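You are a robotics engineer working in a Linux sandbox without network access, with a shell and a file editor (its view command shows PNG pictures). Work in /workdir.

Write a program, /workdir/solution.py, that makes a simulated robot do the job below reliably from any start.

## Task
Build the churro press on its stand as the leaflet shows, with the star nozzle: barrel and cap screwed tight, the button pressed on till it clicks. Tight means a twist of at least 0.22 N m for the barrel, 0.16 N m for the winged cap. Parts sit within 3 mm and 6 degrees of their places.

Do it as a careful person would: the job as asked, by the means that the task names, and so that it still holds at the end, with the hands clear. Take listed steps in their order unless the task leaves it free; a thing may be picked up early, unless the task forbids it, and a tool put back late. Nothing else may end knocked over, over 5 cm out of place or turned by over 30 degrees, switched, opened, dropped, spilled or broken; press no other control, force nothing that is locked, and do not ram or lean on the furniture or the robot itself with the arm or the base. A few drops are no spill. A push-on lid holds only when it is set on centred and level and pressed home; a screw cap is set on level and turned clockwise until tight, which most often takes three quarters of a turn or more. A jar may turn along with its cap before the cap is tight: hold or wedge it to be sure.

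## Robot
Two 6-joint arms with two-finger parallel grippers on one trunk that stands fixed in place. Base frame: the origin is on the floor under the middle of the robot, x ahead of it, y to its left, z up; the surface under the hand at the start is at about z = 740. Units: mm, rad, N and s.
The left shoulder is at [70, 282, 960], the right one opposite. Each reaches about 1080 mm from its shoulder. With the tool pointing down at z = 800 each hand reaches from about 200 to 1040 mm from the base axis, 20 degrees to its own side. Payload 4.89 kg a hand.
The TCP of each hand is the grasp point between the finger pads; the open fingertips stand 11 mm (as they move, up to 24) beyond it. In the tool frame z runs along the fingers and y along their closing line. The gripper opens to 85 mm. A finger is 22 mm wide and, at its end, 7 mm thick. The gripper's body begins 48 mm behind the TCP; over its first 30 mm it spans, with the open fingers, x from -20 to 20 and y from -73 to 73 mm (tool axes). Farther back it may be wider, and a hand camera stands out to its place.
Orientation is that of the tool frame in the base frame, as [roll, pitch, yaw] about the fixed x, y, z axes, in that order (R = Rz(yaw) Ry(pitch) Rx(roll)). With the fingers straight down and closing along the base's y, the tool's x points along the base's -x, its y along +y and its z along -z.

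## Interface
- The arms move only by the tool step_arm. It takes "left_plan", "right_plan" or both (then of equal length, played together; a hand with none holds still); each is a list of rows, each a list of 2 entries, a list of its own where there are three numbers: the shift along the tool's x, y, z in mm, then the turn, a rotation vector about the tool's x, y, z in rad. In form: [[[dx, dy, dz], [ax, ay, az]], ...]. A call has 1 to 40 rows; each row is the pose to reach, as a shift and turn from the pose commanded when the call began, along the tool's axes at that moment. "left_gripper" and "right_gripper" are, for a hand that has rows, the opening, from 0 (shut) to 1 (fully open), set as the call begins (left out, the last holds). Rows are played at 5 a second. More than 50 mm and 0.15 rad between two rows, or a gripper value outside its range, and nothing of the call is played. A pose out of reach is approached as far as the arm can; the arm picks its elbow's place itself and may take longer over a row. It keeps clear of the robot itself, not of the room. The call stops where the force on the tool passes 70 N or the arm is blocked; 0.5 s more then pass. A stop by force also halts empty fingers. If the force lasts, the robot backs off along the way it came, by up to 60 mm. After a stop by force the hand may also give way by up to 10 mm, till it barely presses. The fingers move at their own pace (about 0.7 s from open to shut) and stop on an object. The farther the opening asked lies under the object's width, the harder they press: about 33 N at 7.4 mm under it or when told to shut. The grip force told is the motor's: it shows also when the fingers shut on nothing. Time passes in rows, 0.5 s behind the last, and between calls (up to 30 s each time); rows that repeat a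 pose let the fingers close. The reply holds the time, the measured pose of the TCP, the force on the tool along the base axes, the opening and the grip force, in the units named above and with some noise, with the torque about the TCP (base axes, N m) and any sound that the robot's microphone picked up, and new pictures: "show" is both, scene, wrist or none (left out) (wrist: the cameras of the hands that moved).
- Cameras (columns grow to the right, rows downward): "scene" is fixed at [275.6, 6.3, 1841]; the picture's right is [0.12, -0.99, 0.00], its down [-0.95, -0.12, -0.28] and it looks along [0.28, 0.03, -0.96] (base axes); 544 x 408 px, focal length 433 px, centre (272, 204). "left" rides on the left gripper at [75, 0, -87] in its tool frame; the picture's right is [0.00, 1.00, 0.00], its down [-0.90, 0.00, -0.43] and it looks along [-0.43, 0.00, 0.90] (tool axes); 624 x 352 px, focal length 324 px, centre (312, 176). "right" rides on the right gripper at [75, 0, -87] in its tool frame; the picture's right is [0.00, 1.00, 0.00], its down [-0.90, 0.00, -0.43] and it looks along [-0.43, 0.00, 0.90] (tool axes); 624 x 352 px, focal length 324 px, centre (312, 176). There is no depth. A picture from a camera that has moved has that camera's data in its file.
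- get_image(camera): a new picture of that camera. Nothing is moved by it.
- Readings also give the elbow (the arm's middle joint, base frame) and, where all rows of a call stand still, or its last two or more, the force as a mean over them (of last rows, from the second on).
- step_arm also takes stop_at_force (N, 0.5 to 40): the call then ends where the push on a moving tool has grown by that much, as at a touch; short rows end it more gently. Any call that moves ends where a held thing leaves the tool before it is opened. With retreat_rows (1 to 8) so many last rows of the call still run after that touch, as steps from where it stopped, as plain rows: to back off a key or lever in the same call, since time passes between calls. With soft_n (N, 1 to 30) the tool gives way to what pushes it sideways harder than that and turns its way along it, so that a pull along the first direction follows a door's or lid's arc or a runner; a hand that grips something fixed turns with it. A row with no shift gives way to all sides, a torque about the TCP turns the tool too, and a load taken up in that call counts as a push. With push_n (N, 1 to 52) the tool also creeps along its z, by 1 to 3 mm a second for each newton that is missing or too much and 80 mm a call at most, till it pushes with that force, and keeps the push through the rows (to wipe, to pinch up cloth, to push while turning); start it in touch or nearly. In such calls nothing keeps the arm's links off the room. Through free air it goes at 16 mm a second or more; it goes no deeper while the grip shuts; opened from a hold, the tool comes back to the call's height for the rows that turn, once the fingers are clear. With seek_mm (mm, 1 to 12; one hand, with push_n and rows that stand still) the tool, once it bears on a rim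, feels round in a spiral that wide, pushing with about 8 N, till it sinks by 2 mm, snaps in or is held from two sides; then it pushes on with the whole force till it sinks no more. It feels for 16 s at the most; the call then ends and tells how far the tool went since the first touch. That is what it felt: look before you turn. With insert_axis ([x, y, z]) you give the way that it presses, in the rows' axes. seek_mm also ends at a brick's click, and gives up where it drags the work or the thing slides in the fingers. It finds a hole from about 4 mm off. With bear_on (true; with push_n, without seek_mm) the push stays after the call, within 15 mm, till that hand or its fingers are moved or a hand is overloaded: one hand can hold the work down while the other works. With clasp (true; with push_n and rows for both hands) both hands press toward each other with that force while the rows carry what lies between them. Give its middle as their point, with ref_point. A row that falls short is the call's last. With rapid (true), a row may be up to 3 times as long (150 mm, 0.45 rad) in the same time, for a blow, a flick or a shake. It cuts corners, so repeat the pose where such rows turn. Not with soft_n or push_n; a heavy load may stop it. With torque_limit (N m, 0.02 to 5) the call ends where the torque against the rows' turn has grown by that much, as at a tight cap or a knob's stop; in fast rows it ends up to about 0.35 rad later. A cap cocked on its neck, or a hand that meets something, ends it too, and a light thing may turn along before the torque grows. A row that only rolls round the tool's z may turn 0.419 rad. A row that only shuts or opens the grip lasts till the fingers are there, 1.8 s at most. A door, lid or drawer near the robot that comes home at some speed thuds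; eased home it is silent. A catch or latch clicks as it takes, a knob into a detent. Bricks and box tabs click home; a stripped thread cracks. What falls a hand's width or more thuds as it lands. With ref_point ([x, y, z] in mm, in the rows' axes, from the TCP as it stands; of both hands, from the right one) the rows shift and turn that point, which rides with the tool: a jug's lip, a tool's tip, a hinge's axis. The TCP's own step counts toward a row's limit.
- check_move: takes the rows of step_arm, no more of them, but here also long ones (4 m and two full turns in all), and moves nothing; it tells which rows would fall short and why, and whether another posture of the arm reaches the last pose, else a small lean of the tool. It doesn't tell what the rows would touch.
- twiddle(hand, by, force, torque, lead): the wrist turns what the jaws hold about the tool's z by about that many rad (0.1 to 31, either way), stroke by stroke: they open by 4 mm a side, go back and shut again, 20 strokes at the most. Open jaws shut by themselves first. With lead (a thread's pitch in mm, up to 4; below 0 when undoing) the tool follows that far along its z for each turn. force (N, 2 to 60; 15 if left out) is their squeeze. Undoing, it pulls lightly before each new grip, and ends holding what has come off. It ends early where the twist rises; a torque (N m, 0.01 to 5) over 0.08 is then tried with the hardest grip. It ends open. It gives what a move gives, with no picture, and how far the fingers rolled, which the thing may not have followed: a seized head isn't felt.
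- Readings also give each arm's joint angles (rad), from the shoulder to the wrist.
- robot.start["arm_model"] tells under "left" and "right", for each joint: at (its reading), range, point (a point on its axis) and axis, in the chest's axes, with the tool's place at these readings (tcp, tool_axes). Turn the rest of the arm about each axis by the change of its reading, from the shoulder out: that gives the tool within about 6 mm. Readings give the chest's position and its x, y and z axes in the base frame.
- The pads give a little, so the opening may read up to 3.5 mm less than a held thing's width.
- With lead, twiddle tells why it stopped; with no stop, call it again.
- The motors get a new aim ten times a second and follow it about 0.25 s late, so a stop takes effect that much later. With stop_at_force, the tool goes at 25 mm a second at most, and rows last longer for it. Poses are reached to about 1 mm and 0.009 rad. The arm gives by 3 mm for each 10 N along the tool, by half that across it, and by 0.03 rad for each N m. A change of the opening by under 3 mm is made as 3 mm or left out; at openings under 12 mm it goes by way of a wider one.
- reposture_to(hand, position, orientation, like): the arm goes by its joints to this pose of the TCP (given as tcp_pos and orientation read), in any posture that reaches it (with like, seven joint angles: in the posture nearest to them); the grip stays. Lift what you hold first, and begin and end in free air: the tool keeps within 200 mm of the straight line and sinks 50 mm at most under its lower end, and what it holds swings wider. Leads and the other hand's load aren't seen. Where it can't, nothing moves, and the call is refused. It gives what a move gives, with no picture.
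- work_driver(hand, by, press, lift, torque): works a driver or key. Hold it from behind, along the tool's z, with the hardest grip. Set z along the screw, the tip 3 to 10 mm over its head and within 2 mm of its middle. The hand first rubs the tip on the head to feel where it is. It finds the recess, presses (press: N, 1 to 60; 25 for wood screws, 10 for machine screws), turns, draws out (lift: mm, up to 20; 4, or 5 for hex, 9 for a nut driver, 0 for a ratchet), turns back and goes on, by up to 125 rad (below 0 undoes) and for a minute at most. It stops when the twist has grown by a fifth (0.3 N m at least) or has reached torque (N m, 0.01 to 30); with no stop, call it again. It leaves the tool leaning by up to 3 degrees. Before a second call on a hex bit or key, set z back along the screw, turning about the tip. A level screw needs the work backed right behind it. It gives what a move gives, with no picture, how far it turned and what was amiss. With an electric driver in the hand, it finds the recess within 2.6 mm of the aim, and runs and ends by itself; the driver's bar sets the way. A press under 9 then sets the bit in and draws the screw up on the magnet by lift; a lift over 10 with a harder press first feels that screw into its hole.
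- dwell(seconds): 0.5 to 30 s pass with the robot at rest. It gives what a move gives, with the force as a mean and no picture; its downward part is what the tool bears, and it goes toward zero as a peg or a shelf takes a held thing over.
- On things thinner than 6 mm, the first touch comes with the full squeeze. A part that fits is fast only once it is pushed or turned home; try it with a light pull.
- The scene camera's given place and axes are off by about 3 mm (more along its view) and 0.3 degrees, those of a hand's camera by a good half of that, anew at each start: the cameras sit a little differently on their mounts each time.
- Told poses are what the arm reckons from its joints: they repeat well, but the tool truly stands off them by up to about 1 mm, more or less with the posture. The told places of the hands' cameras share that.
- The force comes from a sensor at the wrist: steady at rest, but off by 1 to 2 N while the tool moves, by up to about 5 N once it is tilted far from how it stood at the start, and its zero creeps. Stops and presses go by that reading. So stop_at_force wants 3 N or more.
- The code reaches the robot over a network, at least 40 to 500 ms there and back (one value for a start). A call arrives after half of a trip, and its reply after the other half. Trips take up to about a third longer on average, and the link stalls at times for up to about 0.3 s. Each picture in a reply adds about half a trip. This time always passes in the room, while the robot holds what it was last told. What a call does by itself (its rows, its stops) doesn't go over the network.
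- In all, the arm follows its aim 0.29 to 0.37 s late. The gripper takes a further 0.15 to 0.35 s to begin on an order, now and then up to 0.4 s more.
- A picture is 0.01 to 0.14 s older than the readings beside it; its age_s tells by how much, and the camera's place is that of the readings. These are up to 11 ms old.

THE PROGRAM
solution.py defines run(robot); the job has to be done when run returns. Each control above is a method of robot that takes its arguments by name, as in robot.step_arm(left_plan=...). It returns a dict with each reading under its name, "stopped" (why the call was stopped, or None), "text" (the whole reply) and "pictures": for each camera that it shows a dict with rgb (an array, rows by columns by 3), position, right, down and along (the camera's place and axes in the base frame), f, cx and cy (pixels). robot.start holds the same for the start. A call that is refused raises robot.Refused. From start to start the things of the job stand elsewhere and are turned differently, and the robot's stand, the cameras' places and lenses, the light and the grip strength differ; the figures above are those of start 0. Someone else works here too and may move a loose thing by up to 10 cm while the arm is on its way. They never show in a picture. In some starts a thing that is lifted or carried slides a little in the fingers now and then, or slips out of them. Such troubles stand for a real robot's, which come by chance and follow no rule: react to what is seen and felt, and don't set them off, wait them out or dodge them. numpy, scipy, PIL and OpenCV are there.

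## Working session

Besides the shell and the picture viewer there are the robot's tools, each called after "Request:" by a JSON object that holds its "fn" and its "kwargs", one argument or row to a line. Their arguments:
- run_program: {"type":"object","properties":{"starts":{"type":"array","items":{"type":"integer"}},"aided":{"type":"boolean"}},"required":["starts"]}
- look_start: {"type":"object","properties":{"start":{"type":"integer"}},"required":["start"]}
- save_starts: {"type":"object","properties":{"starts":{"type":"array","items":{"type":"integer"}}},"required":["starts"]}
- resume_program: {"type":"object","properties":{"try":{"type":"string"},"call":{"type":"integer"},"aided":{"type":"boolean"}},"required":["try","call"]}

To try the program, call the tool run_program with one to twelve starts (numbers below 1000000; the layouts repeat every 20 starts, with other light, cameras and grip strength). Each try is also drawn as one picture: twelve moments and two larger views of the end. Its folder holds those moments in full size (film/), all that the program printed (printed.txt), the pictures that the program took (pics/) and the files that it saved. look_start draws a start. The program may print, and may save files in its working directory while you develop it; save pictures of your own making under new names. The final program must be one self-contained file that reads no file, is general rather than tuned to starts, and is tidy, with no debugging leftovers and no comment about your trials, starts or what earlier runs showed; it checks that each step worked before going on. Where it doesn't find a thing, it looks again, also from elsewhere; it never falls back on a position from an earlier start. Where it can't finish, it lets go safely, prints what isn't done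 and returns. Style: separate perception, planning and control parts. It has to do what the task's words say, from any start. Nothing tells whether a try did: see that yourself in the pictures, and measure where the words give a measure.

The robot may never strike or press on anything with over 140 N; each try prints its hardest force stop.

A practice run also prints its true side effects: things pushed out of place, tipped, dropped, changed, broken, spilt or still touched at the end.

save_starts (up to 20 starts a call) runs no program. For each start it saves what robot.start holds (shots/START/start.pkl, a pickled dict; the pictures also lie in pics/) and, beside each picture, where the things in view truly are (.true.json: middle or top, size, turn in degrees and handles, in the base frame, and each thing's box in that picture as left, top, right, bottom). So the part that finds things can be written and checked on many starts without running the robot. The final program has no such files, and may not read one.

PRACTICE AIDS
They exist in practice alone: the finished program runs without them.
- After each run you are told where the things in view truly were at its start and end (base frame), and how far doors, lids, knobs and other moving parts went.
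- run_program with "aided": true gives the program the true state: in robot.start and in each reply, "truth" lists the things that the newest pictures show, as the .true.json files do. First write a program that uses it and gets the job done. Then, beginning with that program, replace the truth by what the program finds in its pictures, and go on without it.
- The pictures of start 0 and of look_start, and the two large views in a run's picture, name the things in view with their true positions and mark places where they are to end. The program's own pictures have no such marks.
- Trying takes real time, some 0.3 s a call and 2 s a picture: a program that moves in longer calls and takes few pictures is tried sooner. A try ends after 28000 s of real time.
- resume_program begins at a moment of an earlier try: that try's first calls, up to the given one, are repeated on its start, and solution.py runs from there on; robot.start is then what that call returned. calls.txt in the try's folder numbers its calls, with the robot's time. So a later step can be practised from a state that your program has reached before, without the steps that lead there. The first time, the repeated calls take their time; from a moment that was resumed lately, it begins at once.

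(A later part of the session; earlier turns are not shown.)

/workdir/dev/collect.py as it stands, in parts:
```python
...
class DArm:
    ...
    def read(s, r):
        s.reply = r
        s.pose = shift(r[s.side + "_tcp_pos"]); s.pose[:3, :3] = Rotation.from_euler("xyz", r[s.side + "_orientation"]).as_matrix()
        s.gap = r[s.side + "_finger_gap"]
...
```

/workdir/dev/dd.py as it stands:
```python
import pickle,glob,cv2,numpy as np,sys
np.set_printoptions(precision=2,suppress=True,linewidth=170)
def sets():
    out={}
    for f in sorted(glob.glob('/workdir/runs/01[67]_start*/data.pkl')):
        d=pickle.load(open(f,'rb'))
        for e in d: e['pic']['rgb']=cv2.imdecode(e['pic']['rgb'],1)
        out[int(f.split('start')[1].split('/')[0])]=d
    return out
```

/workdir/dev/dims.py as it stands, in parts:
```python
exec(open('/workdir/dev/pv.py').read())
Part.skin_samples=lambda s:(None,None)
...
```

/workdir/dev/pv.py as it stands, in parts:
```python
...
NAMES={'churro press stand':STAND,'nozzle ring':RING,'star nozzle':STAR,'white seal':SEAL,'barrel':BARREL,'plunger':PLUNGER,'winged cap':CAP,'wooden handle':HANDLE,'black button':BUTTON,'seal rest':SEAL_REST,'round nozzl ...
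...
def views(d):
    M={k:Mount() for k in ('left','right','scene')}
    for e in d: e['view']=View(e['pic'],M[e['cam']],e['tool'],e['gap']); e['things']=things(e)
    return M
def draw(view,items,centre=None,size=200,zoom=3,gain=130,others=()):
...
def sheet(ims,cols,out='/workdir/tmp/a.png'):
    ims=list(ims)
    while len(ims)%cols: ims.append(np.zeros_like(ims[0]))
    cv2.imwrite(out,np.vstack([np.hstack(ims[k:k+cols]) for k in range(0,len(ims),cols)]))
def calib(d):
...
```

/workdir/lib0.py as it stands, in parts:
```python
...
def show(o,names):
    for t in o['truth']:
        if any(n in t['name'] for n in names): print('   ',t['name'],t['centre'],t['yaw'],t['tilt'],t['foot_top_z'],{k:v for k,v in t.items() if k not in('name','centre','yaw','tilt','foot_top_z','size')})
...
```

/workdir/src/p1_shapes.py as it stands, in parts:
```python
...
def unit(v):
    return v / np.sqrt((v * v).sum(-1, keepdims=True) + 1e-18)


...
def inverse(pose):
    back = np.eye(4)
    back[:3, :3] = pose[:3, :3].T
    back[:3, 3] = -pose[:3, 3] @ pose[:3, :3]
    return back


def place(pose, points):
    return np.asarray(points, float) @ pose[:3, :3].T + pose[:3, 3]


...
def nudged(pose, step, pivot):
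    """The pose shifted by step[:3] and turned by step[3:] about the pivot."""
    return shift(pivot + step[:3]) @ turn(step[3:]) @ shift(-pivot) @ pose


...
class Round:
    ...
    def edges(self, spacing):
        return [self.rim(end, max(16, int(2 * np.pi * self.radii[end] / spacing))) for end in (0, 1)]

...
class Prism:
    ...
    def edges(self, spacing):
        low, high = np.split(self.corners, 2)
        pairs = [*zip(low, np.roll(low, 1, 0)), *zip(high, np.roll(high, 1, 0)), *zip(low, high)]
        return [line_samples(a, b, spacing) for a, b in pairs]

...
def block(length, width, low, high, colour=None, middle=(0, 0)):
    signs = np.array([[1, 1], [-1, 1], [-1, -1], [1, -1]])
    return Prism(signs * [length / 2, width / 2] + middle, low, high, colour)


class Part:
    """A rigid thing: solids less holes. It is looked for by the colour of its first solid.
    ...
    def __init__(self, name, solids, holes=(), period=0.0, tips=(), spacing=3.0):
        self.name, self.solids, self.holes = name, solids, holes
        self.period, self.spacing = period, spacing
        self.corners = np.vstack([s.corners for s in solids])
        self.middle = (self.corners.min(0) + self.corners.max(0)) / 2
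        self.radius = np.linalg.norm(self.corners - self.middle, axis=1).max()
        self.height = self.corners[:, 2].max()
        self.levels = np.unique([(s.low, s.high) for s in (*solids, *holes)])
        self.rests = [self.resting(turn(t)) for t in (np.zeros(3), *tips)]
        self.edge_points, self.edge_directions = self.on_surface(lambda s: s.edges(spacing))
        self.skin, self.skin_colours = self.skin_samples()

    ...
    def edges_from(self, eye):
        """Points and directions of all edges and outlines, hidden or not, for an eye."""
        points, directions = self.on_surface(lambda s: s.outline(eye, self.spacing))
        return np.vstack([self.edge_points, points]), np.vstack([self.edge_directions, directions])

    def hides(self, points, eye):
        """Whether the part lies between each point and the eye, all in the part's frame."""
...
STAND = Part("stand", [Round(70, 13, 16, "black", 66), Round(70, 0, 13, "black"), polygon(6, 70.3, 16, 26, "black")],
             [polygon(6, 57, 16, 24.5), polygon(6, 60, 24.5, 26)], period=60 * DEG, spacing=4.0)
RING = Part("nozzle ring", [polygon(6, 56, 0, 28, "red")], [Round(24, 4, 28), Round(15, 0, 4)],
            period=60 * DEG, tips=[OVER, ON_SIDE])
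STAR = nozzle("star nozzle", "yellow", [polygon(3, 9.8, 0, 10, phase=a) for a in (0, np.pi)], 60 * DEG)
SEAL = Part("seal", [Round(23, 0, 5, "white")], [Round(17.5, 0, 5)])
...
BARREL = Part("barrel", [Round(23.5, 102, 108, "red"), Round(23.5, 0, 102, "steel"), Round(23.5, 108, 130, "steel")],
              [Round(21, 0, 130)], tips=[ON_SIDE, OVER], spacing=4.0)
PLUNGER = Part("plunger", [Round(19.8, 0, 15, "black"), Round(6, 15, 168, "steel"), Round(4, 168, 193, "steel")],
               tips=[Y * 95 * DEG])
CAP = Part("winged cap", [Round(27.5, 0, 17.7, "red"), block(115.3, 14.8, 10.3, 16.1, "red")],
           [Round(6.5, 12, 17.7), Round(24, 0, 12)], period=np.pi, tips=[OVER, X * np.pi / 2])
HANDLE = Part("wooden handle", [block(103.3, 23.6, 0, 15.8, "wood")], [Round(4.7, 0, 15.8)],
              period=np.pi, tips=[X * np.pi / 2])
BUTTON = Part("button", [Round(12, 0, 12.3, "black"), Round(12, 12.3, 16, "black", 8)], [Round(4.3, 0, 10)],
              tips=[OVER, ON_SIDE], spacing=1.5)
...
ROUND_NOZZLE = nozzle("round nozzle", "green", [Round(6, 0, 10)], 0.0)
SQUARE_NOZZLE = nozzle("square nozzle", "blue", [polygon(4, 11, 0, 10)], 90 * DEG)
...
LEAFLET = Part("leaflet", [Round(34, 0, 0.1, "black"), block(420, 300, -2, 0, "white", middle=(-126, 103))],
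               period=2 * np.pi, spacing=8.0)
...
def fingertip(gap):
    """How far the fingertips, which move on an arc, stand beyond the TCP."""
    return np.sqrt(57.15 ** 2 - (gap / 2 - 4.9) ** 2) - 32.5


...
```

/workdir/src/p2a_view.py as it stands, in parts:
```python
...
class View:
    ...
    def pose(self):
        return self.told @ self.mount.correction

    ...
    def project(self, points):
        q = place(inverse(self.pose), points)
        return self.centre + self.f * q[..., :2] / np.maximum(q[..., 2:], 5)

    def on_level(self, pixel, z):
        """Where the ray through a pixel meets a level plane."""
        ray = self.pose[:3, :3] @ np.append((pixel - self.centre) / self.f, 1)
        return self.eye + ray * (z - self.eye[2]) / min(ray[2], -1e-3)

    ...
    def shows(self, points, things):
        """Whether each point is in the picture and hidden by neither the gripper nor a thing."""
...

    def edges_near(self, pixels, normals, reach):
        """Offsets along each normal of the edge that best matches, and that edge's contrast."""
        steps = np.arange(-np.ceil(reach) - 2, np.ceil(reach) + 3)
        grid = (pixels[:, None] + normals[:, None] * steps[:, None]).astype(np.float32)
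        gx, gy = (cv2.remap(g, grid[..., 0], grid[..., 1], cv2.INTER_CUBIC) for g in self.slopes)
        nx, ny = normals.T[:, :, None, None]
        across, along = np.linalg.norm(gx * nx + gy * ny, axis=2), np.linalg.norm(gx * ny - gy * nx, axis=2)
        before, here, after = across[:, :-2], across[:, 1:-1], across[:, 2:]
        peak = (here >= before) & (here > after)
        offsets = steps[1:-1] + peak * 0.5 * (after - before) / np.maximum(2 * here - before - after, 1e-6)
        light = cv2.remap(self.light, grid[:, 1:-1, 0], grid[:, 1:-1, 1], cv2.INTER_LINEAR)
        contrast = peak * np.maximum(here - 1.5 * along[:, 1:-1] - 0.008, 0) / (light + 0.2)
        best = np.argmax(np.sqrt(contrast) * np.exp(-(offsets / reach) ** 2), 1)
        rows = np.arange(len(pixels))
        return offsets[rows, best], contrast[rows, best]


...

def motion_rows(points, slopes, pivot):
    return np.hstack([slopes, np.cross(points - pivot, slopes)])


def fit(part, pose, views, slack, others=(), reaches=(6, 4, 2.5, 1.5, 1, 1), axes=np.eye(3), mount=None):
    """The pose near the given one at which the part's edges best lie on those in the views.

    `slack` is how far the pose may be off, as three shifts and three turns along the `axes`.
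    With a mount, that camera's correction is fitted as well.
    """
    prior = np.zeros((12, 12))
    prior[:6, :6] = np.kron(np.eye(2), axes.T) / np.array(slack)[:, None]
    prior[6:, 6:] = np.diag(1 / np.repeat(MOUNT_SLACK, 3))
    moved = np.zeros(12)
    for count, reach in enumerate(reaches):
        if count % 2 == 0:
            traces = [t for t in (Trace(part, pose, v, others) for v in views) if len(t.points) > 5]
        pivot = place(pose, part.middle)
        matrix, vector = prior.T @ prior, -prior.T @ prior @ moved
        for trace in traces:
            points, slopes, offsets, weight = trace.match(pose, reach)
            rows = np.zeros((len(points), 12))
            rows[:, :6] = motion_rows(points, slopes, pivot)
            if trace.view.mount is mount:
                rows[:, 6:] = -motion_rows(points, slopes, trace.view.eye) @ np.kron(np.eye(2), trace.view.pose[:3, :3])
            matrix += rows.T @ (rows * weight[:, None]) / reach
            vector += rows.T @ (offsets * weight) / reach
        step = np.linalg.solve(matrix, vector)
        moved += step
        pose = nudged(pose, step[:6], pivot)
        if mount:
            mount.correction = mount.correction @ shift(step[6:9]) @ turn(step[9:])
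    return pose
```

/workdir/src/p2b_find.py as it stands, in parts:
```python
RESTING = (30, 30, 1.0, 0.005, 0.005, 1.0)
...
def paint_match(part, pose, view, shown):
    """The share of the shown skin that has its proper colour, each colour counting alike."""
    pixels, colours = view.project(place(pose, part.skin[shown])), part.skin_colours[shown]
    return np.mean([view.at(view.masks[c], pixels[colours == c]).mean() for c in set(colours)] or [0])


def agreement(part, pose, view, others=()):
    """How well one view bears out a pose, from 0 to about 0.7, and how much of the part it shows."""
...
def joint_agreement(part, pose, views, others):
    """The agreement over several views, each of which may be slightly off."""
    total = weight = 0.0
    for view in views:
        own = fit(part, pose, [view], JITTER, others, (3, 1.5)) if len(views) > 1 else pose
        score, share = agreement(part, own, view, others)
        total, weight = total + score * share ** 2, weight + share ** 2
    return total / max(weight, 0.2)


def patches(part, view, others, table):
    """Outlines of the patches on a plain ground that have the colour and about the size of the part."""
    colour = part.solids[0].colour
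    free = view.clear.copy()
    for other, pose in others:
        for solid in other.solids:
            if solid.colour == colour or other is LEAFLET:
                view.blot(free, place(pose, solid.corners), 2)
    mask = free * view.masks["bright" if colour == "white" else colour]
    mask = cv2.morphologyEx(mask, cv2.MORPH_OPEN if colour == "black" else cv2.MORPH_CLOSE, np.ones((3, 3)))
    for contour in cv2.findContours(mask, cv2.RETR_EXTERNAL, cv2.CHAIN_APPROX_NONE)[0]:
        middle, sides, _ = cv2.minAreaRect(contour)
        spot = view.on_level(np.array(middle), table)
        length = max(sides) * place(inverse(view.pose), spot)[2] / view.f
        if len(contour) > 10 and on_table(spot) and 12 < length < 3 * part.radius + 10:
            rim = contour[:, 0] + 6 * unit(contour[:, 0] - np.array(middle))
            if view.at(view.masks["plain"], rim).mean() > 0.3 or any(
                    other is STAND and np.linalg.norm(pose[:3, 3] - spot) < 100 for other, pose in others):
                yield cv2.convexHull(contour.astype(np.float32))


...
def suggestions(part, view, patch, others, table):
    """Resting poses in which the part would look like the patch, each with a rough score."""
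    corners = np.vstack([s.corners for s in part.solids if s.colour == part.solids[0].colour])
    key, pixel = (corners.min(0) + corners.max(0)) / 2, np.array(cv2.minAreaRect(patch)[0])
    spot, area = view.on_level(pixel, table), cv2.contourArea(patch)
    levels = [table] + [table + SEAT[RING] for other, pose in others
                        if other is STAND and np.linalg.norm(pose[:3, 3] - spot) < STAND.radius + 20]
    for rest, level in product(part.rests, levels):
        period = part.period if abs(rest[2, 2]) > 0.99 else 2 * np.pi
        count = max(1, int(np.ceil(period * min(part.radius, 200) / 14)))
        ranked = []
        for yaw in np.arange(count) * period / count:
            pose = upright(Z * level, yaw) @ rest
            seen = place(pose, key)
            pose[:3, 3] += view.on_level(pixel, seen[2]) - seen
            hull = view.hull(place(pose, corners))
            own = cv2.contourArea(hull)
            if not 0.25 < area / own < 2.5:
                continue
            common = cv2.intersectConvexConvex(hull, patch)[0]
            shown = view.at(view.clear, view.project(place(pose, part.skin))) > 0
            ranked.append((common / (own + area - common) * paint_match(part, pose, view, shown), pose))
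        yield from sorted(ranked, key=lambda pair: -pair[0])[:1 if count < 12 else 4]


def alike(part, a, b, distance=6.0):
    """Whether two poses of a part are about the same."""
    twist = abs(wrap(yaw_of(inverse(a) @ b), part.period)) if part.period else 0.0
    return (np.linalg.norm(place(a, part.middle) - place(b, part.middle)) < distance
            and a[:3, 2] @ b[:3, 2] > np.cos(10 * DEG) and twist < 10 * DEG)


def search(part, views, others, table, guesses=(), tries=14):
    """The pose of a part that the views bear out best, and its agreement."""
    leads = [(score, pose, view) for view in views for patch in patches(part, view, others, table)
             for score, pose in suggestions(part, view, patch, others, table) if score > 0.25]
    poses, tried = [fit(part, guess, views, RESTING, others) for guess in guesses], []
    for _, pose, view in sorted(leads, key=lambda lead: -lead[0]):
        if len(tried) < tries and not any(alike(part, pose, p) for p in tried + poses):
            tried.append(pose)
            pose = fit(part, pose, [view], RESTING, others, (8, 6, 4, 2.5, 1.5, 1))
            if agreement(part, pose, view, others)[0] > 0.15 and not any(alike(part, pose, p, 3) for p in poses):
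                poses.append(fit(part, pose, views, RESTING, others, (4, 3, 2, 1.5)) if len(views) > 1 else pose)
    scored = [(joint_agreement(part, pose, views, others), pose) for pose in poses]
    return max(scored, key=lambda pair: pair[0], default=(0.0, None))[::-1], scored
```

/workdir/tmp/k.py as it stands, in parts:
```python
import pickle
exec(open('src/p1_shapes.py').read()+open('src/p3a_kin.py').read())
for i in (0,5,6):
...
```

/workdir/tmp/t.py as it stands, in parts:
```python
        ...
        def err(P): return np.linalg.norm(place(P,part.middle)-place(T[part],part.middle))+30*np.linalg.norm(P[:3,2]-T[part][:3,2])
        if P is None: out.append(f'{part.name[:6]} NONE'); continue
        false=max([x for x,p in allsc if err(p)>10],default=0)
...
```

View /workdir/tmp/a.png

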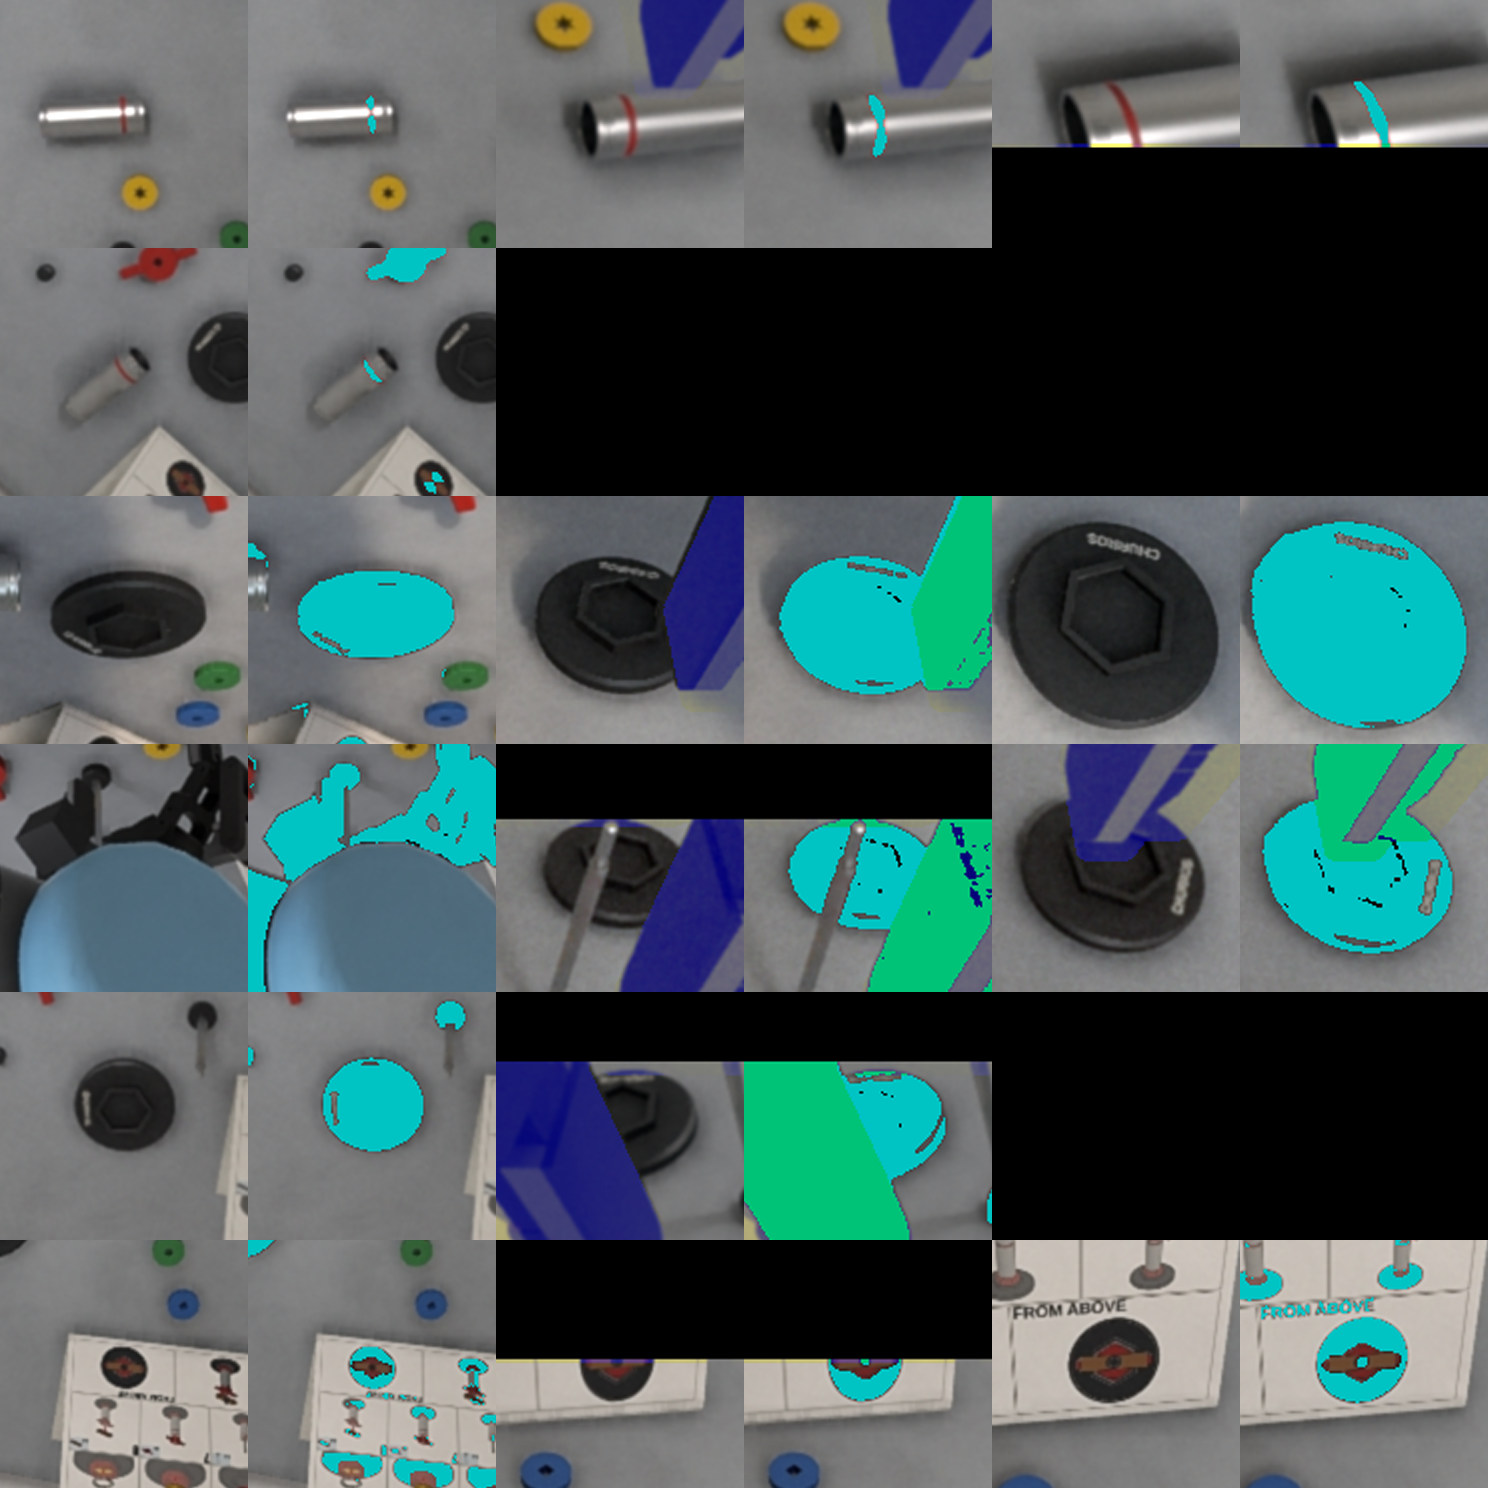

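```bash
cd /workdir && python3 - <<'EOF'
s=open('src/p2b_find.py').read()
s=s.replace('''    mask = cv2.morphologyEx(mask, cv2.MORPH_OPEN if colour == "black" else cv2.MORPH_CLOSE, np.ones((3, 3)))
    for contour in cv2.findContours(mask, cv2.RETR_EXTERNAL, cv2.CHAIN_APPROX_NONE)[0]:
''','''    cleanings = (cv2.MORPH_CLOSE, cv2.MORPH_OPEN) if part in (PLUNGER, BUTTON) else (cv2.MORPH_CLOSE,)
    masks = [cv2.morphologyEx(mask, cleaning, np.ones((3, 3))) for cleaning in cleanings]
    for contour in (c for m in masks for c in cv2.findContours(m, cv2.RETR_EXTERNAL, cv2.CHAIN_APPROX_NONE)[0]):
''')
s=s.replace("12 < length < 3 * part.radius + 10","0.4 * size < length < 1.5 * size + 25")
s=s.replace('''    colour = part.solids[0].colour
    free =''','''    colour, size = part.solids[0].colour, np.ptp(part.key_corners, axis=0).max()
    free =''')
a=s.index('    corners = np.vstack([s.corners for s in part.solids if'); b=s.index('    spot, area =')
s=s[:a]+'''    key, pixel = part.solids[0].corners.mean(0), np.array(cv2.minAreaRect(patch)[0])
'''+s[b:]
s=s.replace('''            hull = view.hull(place(pose, corners))
            own = cv2.contourArea(hull)
            if not 0.25 < area / own < 2.5:
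                continue
''','''            corners = part.key_corners
            if part is BARREL:
                corners = corners[~part.hides(corners, place(inverse(pose), view.eye))]
            if len(corners) < 3 or (part is LEAFLET and pose[0, 2] > -0.5):
                continue
            hull = view.hull(place(pose, corners))
            own, miss = cv2.contourArea(hull), pixel - cv2.minAreaRect(hull)[0]
            if not 0.25 * own < area < 2.5 * own:
                continue
            pose[:3, 3] += view.on_level(pixel + miss, seen[2]) - view.on_level(pixel, seen[2])
            hull += miss.astype(np.float32)
''')
open('src/p2b_find.py','w').write(s)
s=open('src/p1_shapes.py').read()
s=s.replace('''        self.middle = (self.corners''','''        self.key_corners = np.vstack([s.corners for s in solids if s.colour == solids[0].colour])
        self.middle = (self.corners''')
open('src/p1_shapes.py','w').write(s)
EOF
cat > dev/tsearch.py <<'EOF'
exec(open('/workdir/dev/pv.py').read())
S=sets()
ORDER=[LEAFLET,STAND,STAR,ROUND_NOZZLE,SQUARE_NOZZLE,CAP,RING,HANDLE,BARREL,PLUNGER,BUTTON,SEAL]
import sys
for s,d in list(S.items())[int(sys.argv[1])::2]:
    views(d); T={}
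    for e in d[::-1]: T.update(e['things'])
    vs=[e['view'] for e in d if e['tag'] in('survey',)]; known=[]; out=[]; t00=time.time()
    def err(P,Q): return np.linalg.norm(place(P,part.middle)-place(Q,part.middle))+30*np.linalg.norm(P[:3,2]-Q[:3,2])
    for part in ORDER:
        t0=time.time(); (P,sc),allsc=search(part,vs,known,740)
        if P is None or sc<.14: out.append(f'{part.name[:6]} NONE'); continue
        false=max([x for x,p in allsc if err(p,T[part])>10],default=0)
        out.append(f"{part.name[:3]} {sc:.2f}/{false:.2f}"+(f" ERR{err(P,T[part]):.0f}" if err(P,T[part])>7 else '')); known.append((part,P))
    print(s,' | '.join(out).replace('0.','.'),'%.0fs'%(time.time()-t00),flush=True)
    calib(d); out=[]; t00=time.time(); seen=set()
    for e in d:
        if not e['tag'].startswith('close'): continue
        part=NAMES[e['tag'][6:]]
        if part in seen: continue
        seen.add(part); Q=e['things'][part]
        (P,sc),allsc=search(part,[e['view']],[k for k in known if k[0] is not part],740,[k[1] for k in known if k[0] is part],tries=8)
        if P is None: out.append(f'{part.name[:6]} NONE'); continue
        false=max([x for x,p in allsc if err(p,Q)>6],default=0)
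        out.append(f"{part.name[:3]} {sc:.2f}/{false:.2f}"+(f" ERR{err(P,Q):.0f}" if err(P,Q)>4 else ''))
    print('   close',' | '.join(out).replace('0.','.'),'%.0fs'%(time.time()-t00),flush=True)
EOF
export OMP_NUM_THREADS=1 OPENBLAS_NUM_THREADS=1; python3 dev/tsearch.py 0 > tmp/o0 2>&1 & python3 dev/tsearch.py 1 > tmp/o1 2>&1; wait; cat tmp/o0 tmp/o1
```

```text
0 lea .60/.00 | sta .39/.00 | sta .40/.12 | rou .47/.15 | squ .57/.14 | win .54/.25 | noz .51/.35 | woo .56/.34 | bar .42/.17 | plu .46/.14 | but .48/.47 | sea .53/.26 13s
   close sta .25/.00 | noz .55/.38 | sta .53/.00 | sea .57/.23 | woo .62/.00 | but .56/.42 | plu .53/.00 | bar .47/.44 | win .55/.17 2s
23 lea .61/.35 | sta .47/.00 | sta .56/.11 | rou .55/.12 | squ .58/.16 | win .52/.22 | noz .55/.41 | woo .64/.25 | bar .42/.17 | plu .46/.12 | but .58/.52 | sea .50/.27 12s
   close sta .42/.00 | noz .63/.45 | sta .56/.00 | sea .53/.16 | plu .52/.00 | bar .44/.27 | win .54/.22 | but .56/.45 1s
26 lea .63/.30 | sta .38/.14 | sta .43/.00 | rou .47/.12 | squ .49/.14 | winged NONE | noz .42/.35 | woo .59/.40 | bar .39/.19 | plu .47/.09 | but .47/.41 | sea .45/.20 9s
   close sta .15/.00 | noz .44/.34 | sta .46/.00 | sea .49/.00 | plu .53/.00 | bar .43/.22 | but .69/.49 1s
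29 lea .58/.34 | sta .22/.11 | sta .55/.11 | rou .52/.10 | squ .54/.13 | win .36/.13 | noz .53/.38 | woo .43/.27 | bar .34/.19 | plu .32/.09 | but .46/.22 | sea .41/.41 ERR11 8s
   close noz .54/.42 | sta .55/.00 | sea .55/.22 | bar .01/.01 ERR133 | plu .36/.00 | woo .47/.20 | win .39/.00 | but .53/.00 1s
32 lea .52/.00 | sta .45/.00 | sta .57/.13 | rou .55/.12 | squ .51/.13 | win .52/.22 | noz .50/.33 | woo .51/.26 | bar .40/.00 | plu .44/.00 | but .63/.33 | sea .54/.21 6s
   close sta .21/.00 | noz .62/.44 | sta .56/.00 | sea .53/.19 | plu .51/.00 | woo .62/.00 | but .52/.44 1s
34 lea .58/.39 | sta .31/.00 | sta .50/.10 | rou .48/.15 | squ .41/.16 | win .40/.15 | noz .39/.25 | woo .42/.25 | bar .37/.17 | plu .34/.12 | but .39/.34 | sea .43/.18 11s
   close sta .59/.00 | sea .55/.17 | woo .58/.00 | noz .55/.38 | bar .47/.25 | win .43/.00 | but .50/.37 1s
37 lea .59/.00 | sta .43/.18 | sta .53/.09 | rou .54/.13 | squ .47/.14 | win .51/.23 | noz .57/.40 | woo .58/.25 | bar .42/.20 | plu .55/.00 | but .57/.54 | sea .45/.17 8s
   close sta .20/.00 | noz .44/.44 ERR62 | sta .59/.00 | sea .47/.15 | plu .44/.00 | woo .49/.00 | bar .52/.33 | win .46/.00 | but .55/.41 1s
1 lea .59/.23 | sta .34/.00 | sta .46/.08 | rou .45/.11 | squ .45/.12 | win .42/.19 | noz .46/.37 | woo .57/.26 | bar .36/.16 | plu .40/.09 | but .48/.30 | sea .44/.22 10s
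   close sta .11/.00 | sta .49/.00 | sea .54/.18 | noz .58/.40 | plu .53/.00 | woo .42/.15 | bar .48/.18 | win .58/.19 | but .57/.34 1s
24 lea .58/.14 | sta .29/.00 | sta .47/.08 | rou .46/.14 | squ .53/.14 | win .39/.19 | noz .48/.38 | woo .48/.30 | bar .30/.13 | plu .45/.00 | but .45/.36 | sea .50/.29 9s
   close sta .40/.00 | noz .53/.40 | sta .54/.00 | sea .55/.00 | plu .52/.00 | win .46/.00 | but .54/.34 | woo .56/.00 ERR4 | bar .44/.00 1s
28 lea .66/.36 | sta .36/.12 | sta .54/.08 | rou .55/.11 | squ .54/.12 | win .33/.21 | noz .44/.28 | woo .54/.21 | bar .27/.12 | plu .50/.10 | but .46/.31 | sea .49/.20 9s
   close sta .42/.00 | noz .58/.45 | sta .54/.00 | sea .55/.19 | plu .58/.00 | woo .11/.00 ERR5 | bar .41/.41 ERR141 | win .53/.21 | but .68/.51 1s
31 lea .49/.19 | stand NONE | sta .48/.07 | rou .49/.10 | squ .54/.15 | win .44/.21 | noz .42/.34 | woo .45/.19 | bar .38/.17 | plu .41/.09 | but .44/.40 | sea .44/.21 9s
   close noz .50/.36 | sta .48/.00 | sea .48/.00 | plu .48/.00 | bar .40/.26 | woo .48/.00 ERR5 | win .41/.00 ERR4 | but .44/.16 1s
33 lea .54/.19 | sta .37/.00 | sta .51/.12 | rou .53/.17 | squ .60/.19 | win .39/.16 | noz .54/.42 | woo .53/.22 | barrel NONE | plu .47/.00 | but .53/.50 | sea .45/.23 10s
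   close sta .23/.00 ERR4 | noz .62/.42 | sta .57/.00 | sea .24/.16 | plu .49/.00 | woo .55/.00 | win .43/.16 1s
36 lea .63/.27 | sta .39/.00 | sta .45/.10 | rou .49/.14 | squ .45/.15 | win .46/.19 | noz .44/.32 | woo .50/.24 | bar .41/.20 | plu .37/.06 | but .57/.52 | sea .48/.22 6s
   close sta .36/.00 | noz .51/.38 | sta .53/.00 | sea .50/.16 | woo .61/.00 | bar .47/.25 | but .58/.42 0s
39 lea .54/.32 | sta .42/.00 | sta .52/.15 | rou .55/.14 | squ .57/.15 | win .48/.21 | noz .56/.44 | woo .55/.33 | bar .36/.00 | plunge NONE | but .46/.43 | sea .50/.23 5s
   close sta .44/.00 | noz .61/.45 | sta .54/.00 | sea .37/.19 | win .54/.24 | bar .47/.21 | but .51/.35 1s
```

```bash
cd /workdir && cat > tmp/t2.py <<'EOF'
exec(open('dev/pv.py').read())
S=sets(); ims=[]
for s,nm in ((37,'nozzle ring'),(28,'barrel'),(28,'wooden handle'),(1,'churro press stand'),(26,'churro press stand'),(33,'white seal'),(29,'barrel'),(0,'barrel'),(37,'churro press stand')):
    d=S[s]; calib(d); part=NAMES[nm]
    e=[e for e in d if e['tag']=='close '+nm][0]; v=e['view']; Q=e['things'][part]
    oth=[k for k in e['things'].items() if k[0] is not part]
    (P,sc),al=search(part,[v],oth,740,[Q],tries=8)
    print(s,nm,[(round(x,2),p[:3,3].round(),p[:3,2].round(1)) for x,p in al],Q[:3,3], paint_match(part,P,v,~part.hides(part.skin,place(inverse(P),v.eye))))
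    ims.append(draw(v,[(part,P)],place(Q,part.middle),330,1.5)[:494,:494])
sheet(ims,3)
EOF
python3 tmp/t2.py
```

```text
37 nozzle ring [(np.float64(0.65), array([425., 136., 740.]), array([0., 0., 1.])), (np.float64(0.44), array([425., 136., 768.]), array([-0., -0., -1.]))] [427. 135. 740.] 0.9545454545454546
28 barrel [(np.float64(0.44), array([ 598., -341.,  763.]), array([-1.,  0., -0.])), (np.float64(0.41), array([ 388., -339.,  763.]), array([ 1., -0., -0.]))] [ 597.99 -343.13  763.5 ] 0.9963235294117647
28 wooden handle [(np.float64(0.58), array([424., -89., 740.]), array([-0., -0.,  1.]))] [424. -90. 740.] 0.9215686274509803
1 churro press stand [(np.float64(0.18), array([506., 127., 741.]), array([0., 0., 1.]))] [507. 128. 740.] 0.6274509803921569
26 churro press stand [(np.float64(0.3), array([724., 103., 740.]), array([0., 0., 1.]))] [725. 102. 740.] 0.6195652173913043
33 white seal [(np.float64(0.12), array([574., 293., 752.]), array([-0.,  0.,  1.])), (np.float64(0.21), array([582., 289., 740.]), array([-0., -0.,  1.]))] [574. 294. 752.] 0.9074074074074074
29 barrel [(np.float64(0.01), array([648., 148., 764.]), array([ 0.4, -0.9,  0. ]))] [648.53 147.91 763.5 ] 0.5
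0 barrel [(np.float64(0.47), array([865.,  -7., 763.]), array([-0.8, -0.6,  0. ])), (np.float64(0.44), array([ 700., -136.,  764.]), array([ 0.8,  0.6, -0. ]))] [865.22  -6.98 763.5 ] 0.9597577165615665
37 churro press stand [(np.float64(0.4), array([667., -56., 740.]), array([0., 0., 1.]))] [669. -57. 740.] 0.6580310880829016
```

View /workdir/tmp/a.png

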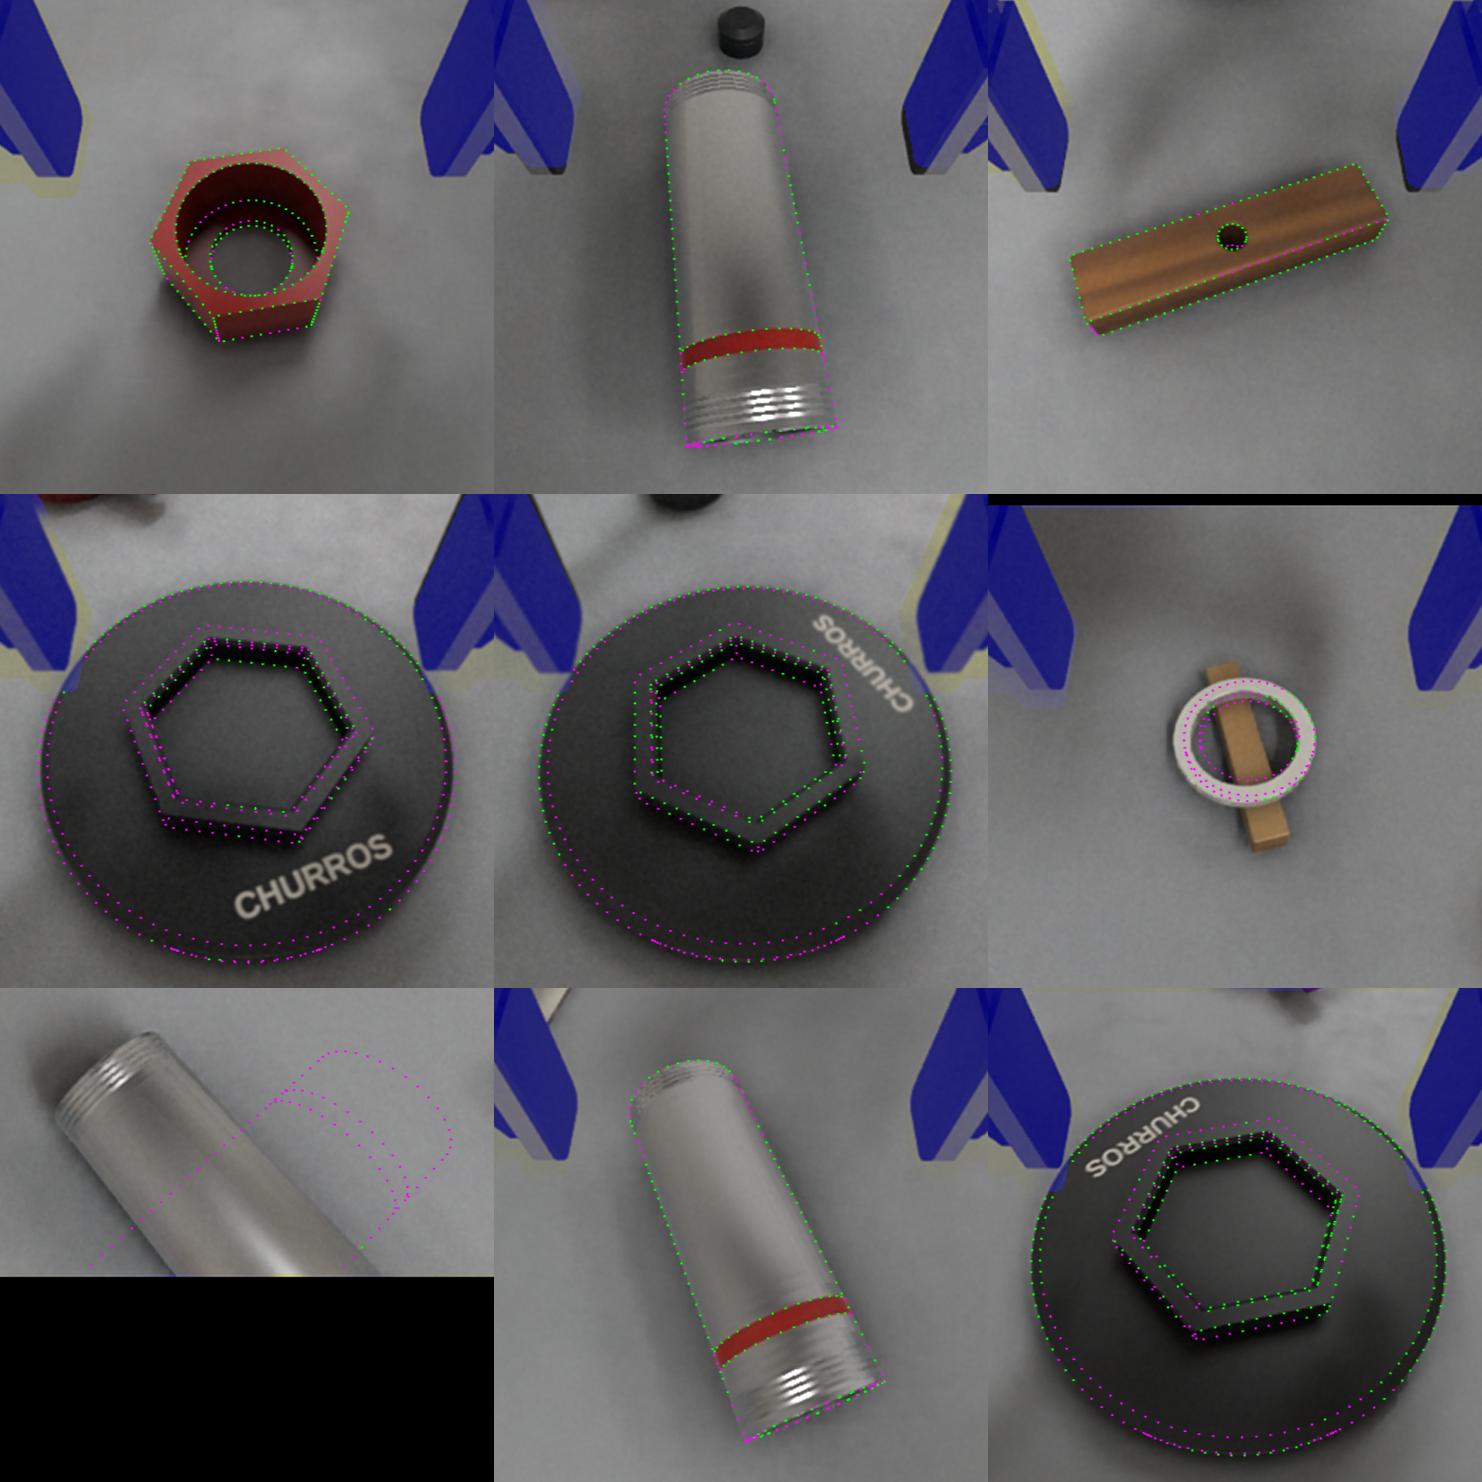

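```bash
cd /workdir && python3 - <<'EOF'
s=open('src/p2a_view.py').read()
a=s.index('    def edges_near'); b=s.index('def motion_rows')
s=s[:a]+'''    def edge_profiles(self, pixels, normals, span):
        """Offset and contrast of the edge, if any, at each whole step along each normal."""
        steps = np.arange(-span - 1, span + 2)
        grid = (pixels[:, None] + normals[:, None] * steps[:, None]).astype(np.float32)
        gx, gy = (cv2.remap(g, grid[..., 0], grid[..., 1], cv2.INTER_CUBIC) for g in self.slopes)
        nx, ny = normals.T[:, :, None, None].astype(np.float32)
        across, along = (np.sqrt((g * g).sum(2)) for g in (gx * nx + gy * ny, gx * ny - gy * nx))
        before, here, after = across[:, :-2], across[:, 1:-1], across[:, 2:]
        peak = (here >= before) & (here > after)
        offsets = steps[1:-1] + peak * 0.5 * (after - before) / np.maximum(2 * here - before - after, 1e-6)
        light = cv2.remap(self.light, grid[:, 1:-1, 0], grid[:, 1:-1, 1], cv2.INTER_LINEAR)
        return offsets, peak * np.maximum(here - 1.5 * along[:, 1:-1] - 0.008, 0) / (light + 0.2)


class Trace:
    """The edges of a part that one view should show."""
    FAIR_CONTRAST = 0.04

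    def __init__(self, part, pose, view, others):
        points, directions = part.edges_from(place(inverse(pose), view.eye))
        shown = view.shows(place(pose, points), [(part, pose), *others])
        self.view, self.points, self.directions = view, points[shown], directions[shown]

    def profiles(self, pose, span):
        """Each sample's place, the pixels that it moves by per mm, and the edges across it."""
        view, points = self.view, place(pose, self.points)
        pixels = view.project(points)
        tangents = view.project(points + 0.1 * self.directions @ pose[:3, :3].T) - pixels
        normals = unit(tangents) @ np.array([[0, 1], [-1, 0]])
        q = place(inverse(view.pose), points)
        slopes = np.column_stack([normals, -(normals * q[:, :2]).sum(1) / q[:, 2]]) * view.f / q[:, 2:]
        return points, slopes @ view.pose[:3, :3].T, *view.edge_profiles(pixels, normals, span)

    def match(self, pose, reach):
        """As profiles, but with the offset and the weight of each sample's likeliest edge."""
        points, slopes, offsets, contrast = self.profiles(pose, int(reach + 1.9))
        best = np.arange(len(points)), np.argmax(np.sqrt(contrast) * np.exp(-(offsets / reach) ** 2), 1)
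        offsets, contrast = offsets[best], contrast[best]
        return points, slopes, offsets, contrast / (contrast + self.FAIR_CONTRAST) / (1 + (offsets / (0.6 * reach)) ** 2) ** 2


def traces_of(part, pose, views, others):
    return [t for t in (Trace(part, pose, view, others) for view in views) if len(t.points) > 5]


def vote(part, pose, views, others, freedoms, span=14):
    """The pose, moved by that mix of the freedoms (rows of six) which lays most edges on edges.

    A freedom's length is the most that may be taken of it.
    """
    pivot, rows, votes = place(pose, part.middle), [], []
    for trace in traces_of(part, pose, views, others):
        points, slopes, _, contrast = trace.profiles(pose, span)
        rows.append(motion_rows(points, slopes, pivot) @ np.transpose(freedoms))
        votes.append(ndimage.convolve1d(contrast / (contrast + Trace.FAIR_CONTRAST), [0.6, 1, 0.6], mode="constant"))
    if not rows:
        return pose
    skip = sum(map(len, rows)) // 250 + 1
    rows, votes = np.vstack(rows)[::skip], np.pad(np.vstack(votes)[::skip], ((0, 0), (1, 1)))
    pixels = np.maximum(np.percentile(np.abs(rows), 90, axis=0), 1e-3)
    grids = [np.linspace(-1, 1, 2 * int(min(p, span - 3) / 1.3) + 1) * min(1, (span - 3) / p) * (p > 1.3) for p in pixels]
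    mixes = np.stack(np.meshgrid(*grids), -1).reshape(-1, len(grids))
    columns = np.clip(np.rint(mixes @ rows.T).astype(int) + span + 1, 0, 2 * span + 2)
    tally = votes[np.arange(len(rows)), columns].sum(1) * (1 - 0.03 * (mixes ** 2).sum(1))
    return nudged(pose, mixes[np.argmax(tally)] @ np.array(freedoms), pivot)


'''+s[b:]
s=s.replace("traces = [t for t in (Trace(part, pose, v, others) for v in views) if len(t.points) > 5]","traces = traces_of(part, pose, views, others)")
s=s.replace("reaches=(6, 4, 2.5, 1.5, 1, 1)","reaches=(2.5, 2, 1.5, 1, 1, 1)")
open('src/p2a_view.py','w').write(s)

s=open('src/p2b_find.py').read()
s=s.replace("return total / max(weight, 0.2)","return total / (weight + 0.2)")
a=s.index('def search(')
s=s[:a]+'''def settle(part, pose, views, others, slack=RESTING):
    """The fit of a part that lies about as the pose says."""
    turning = 0.15 * (part.period > 0 or abs(pose[2, 2]) < 0.9)
    freedoms = np.diag([15, 15, 0, 0, 0, turning])[[0, 1, 5]]
    return fit(part, vote(part, pose, views, others, freedoms), views, slack, others)


def search(part, views, others, table, guesses=(), tries=12):
    """The pose of a part that the views bear out best, and its agreement."""
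    leads = [(score, pose, view) for view in views for patch in patches(part, view, others, table)
             for score, pose in suggestions(part, view, patch, others, table) if score > 0.25]
    poses, tried = [settle(part, guess, views, others) for guess in guesses], []
    for _, pose, view in sorted(leads, key=lambda lead: -lead[0]):
        if len(tried) < tries and not any(alike(part, pose, p) for p in tried):
            tried.append(pose)
            pose = settle(part, pose, [view], others)
            if agreement(part, pose, view, others)[0] > 0.15 and not any(alike(part, pose, p, 2) for p in poses):
                poses.append(fit(part, pose, views, RESTING, others, (4, 3, 2, 1.5)) if len(views) > 1 else pose)
    scored = [(joint_agreement(part, pose, views, others), pose) for pose in poses]
    return max(scored, key=lambda pair: pair[0], default=(0.0, None))[::-1], scored
'''
open('src/p2b_find.py','w').write(s)
EOF
export OMP_NUM_THREADS=1 OPENBLAS_NUM_THREADS=1; python3 dev/tsearch.py 0 > tmp/o0 2>&1 & python3 dev/tsearch.py 1 > tmp/o1 2>&1; wait; cat tmp/o0 tmp/o1
```

```text
0 lea .57/.00 | sta .33/.00 | sta .42/.11 | rou .45/.10 | squ .53/.12 | win .51/.23 | noz .49/.34 | woo .54/.32 | bar .40/.16 | plu .41/.14 | but .45/.44 | sea .48/.25 11s
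   close sta .33/.00 | noz .46/.32 | sta .47/.00 | sea .47/.18 | woo .51/.22 | but .48/.37 | plu .44/.00 | bar .38/.34 | win .46/.16 2s
23 lea .53/.00 | sta .45/.00 | sta .52/.10 | rou .53/.11 | squ .55/.16 | win .51/.20 | noz .52/.39 | woo .61/.24 | bar .40/.16 | plu .43/.00 | but .54/.48 | sea .46/.25 10s
   close sta .37/.00 | noz .53/.37 | sta .47/.00 | sea .43/.17 | plu .43/.00 | bar .43/.21 | win .46/.20 | but .45/.38 1s
26 lea .55/.00 | sta .37/.13 | sta .39/.00 | rou .45/.11 | squ .46/.10 | winged NONE | noz .39/.34 | woo .54/.31 | bar .36/.17 | plu .42/.09 | but .45/.40 | sea .44/.19 7s
   close sta .30/.00 | noz .37/.29 | sta .38/.00 | sea .46/.13 | plu .44/.00 | bar .34/.18 | but .59/.42 1s
29 lea .51/.31 | sta .32/.08 | sta .50/.10 | rou .50/.10 | squ .51/.12 | win .34/.12 | noz .51/.36 | woo .42/.25 | bar .35/.18 | plu .29/.10 | but .45/.22 | sea .41/.41 ERR11 9s
   close noz .49/.34 | sta .46/.00 | sea .46/.23 | bar .01/.01 ERR137 | plu .29/.00 | woo .39/.21 | win .31/.00 | but .44/.14 1s
32 lea .45/.00 | sta .43/.00 | sta .52/.12 | rou .53/.12 | squ .51/.13 | win .48/.19 | noz .47/.31 | woo .49/.25 | bar .30/.00 | plu .41/.00 | but .57/.31 | sea .51/.21 7s
   close sta .37/.00 | noz .51/.36 | sta .47/.00 | sea .47/.19 | plu .40/.00 | woo .51/.24 | but .43/.37 1s
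34 lea .44/.33 | sta .30/.13 | sta .47/.09 | rou .46/.14 | squ .38/.15 | win .37/.14 | noz .38/.24 | woo .40/.21 | bar .34/.15 | plu .25/.05 | but .37/.32 | sea .41/.17 7s
   close sta .49/.00 | sea .48/.16 | woo .48/.31 | noz .46/.31 | bar .39/.21 | win .35/.18 | but .42/.32 1s
37 lea .52/.00 | sta .41/.13 | sta .51/.08 | rou .51/.12 | squ .48/.14 | win .48/.21 | noz .52/.36 | woo .53/.19 | bar .40/.19 | plu .48/.00 | but .54/.51 | sea .43/.17 7s
   close sta .39/.00 | noz .55/.37 | sta .48/.00 | sea .39/.21 | plu .37/.00 | woo .41/.14 | bar .43/.27 | win .39/.17 | but .46/.31 1s
1 lea .51/.19 | sta .33/.07 | sta .44/.08 | rou .43/.11 | squ .43/.11 | win .39/.18 | noz .44/.35 | woo .53/.26 | bar .35/.15 | plu .32/.08 | but .45/.29 | sea .38/.21 9s
   close sta .30/.00 | sta .41/.00 | sea .46/.17 | noz .49/.34 | plu .43/.12 | woo .34/.18 | bar .40/.15 | win .48/.18 | but .48/.28 1s
24 lea .51/.22 | sta .30/.00 | sta .46/.09 | rou .44/.10 | squ .49/.09 | win .37/.19 | noz .45/.35 | woo .46/.23 | bar .30/.17 | plu .42/.00 | but .41/.32 | sea .44/.27 8s
   close sta .37/.00 | noz .44/.33 | sta .45/.00 | sea .45/.13 | plu .43/.00 | win .38/.15 | but .45/.29 | woo .47/.20 ERR4 | bar .34/.00 2s
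28 lea .54/.00 | sta .32/.00 | sta .52/.08 | rou .52/.11 | squ .52/.11 | win .33/.20 | noz .42/.27 | woo .49/.25 | bar .25/.11 | plu .44/.09 | but .44/.29 | sea .47/.19 9s
   close sta .35/.00 | noz .49/.38 | sta .46/.00 | sea .46/.18 | plu .48/.03 | woo .48/.20 | bar .36/.30 | win .43/.17 | but .58/.42 2s
31 lea .42/.21 | sta .16/.09 ERR10 | sta .46/.08 | rou .47/.10 | squ .52/.13 | win .42/.20 | noz .39/.32 | woo .42/.17 | bar .36/.16 | plu .38/.11 | but .41/.37 | sea .42/.20 7s
   close noz .42/.30 | sta .45/.00 | sea .41/.14 | plu .38/.00 | bar .33/.21 | woo .38/.16 ERR5 | win .31/.15 | but .37/.15 1s
33 lea .47/.21 | sta .36/.10 | sta .48/.10 | rou .51/.16 | squ .57/.19 | win .37/.16 | noz .51/.39 | woo .50/.21 | barrel NONE | plu .44/.00 | but .47/.45 | sea .43/.21 6s
   close sta .36/.00 | noz .52/.35 | sta .48/.00 | sea .42/.19 | plu .41/.00 | woo .46/.19 | win .36/.18 1s
36 lea .50/.04 | sta .38/.00 | sta .43/.10 | rou .46/.13 | squ .42/.15 | win .42/.17 | noz .41/.31 | woo .48/.23 | bar .38/.19 | plu .25/.04 | but .53/.49 | sea .44/.21 7s
   close sta .30/.00 | noz .43/.32 | sta .44/.00 | sea .41/.15 | woo .51/.22 | bar .39/.19 | but .49/.36 1s
39 lea .47/.28 | sta .40/.08 | sta .49/.14 | rou .52/.13 | squ .53/.15 | win .45/.20 | noz .53/.42 | woo .52/.31 | bar .34/.15 | plunge NONE | but .44/.41 | sea .50/.22 9s
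   close sta .37/.00 | noz .51/.38 | sta .45/.00 | sea .32/.21 | win .45/.20 | bar .39/.17 | but .43/.28 1s
```

```bash
cd /workdir && cat > tmp/t2.py <<'EOF'
exec(open('dev/pv.py').read())
S=sets(); ims=[]
for s,k in ((31,1),(37,4),(32,1)):
    d=S[s]; M=calib(d); e=d[k]; v=e['view']; v.clear[:]=1; print(M[e['cam']].correction[:3,3],e['gap'])
    g=e['gap']; tip=fingertip(g)
    for sd in (1,-1):
        pad=Part('p',[block(22,7.5,tip-37.5,tip,None,(0,sd*(g/2+3.75)))],spacing=2)
        ims.append(draw(v,[(pad,e['tool'])],place(e['tool'],[0,sd*52,tip-20]),(150,140),5,gain=260))
sheet(ims[:4],2)
EOF
python3 tmp/t2.py
```

```text
[0.93 0.13 0.25] 85.2
[-1.1  -0.88 -0.26] 85.1
[ 0.16 -0.82  3.24] 85.1
```

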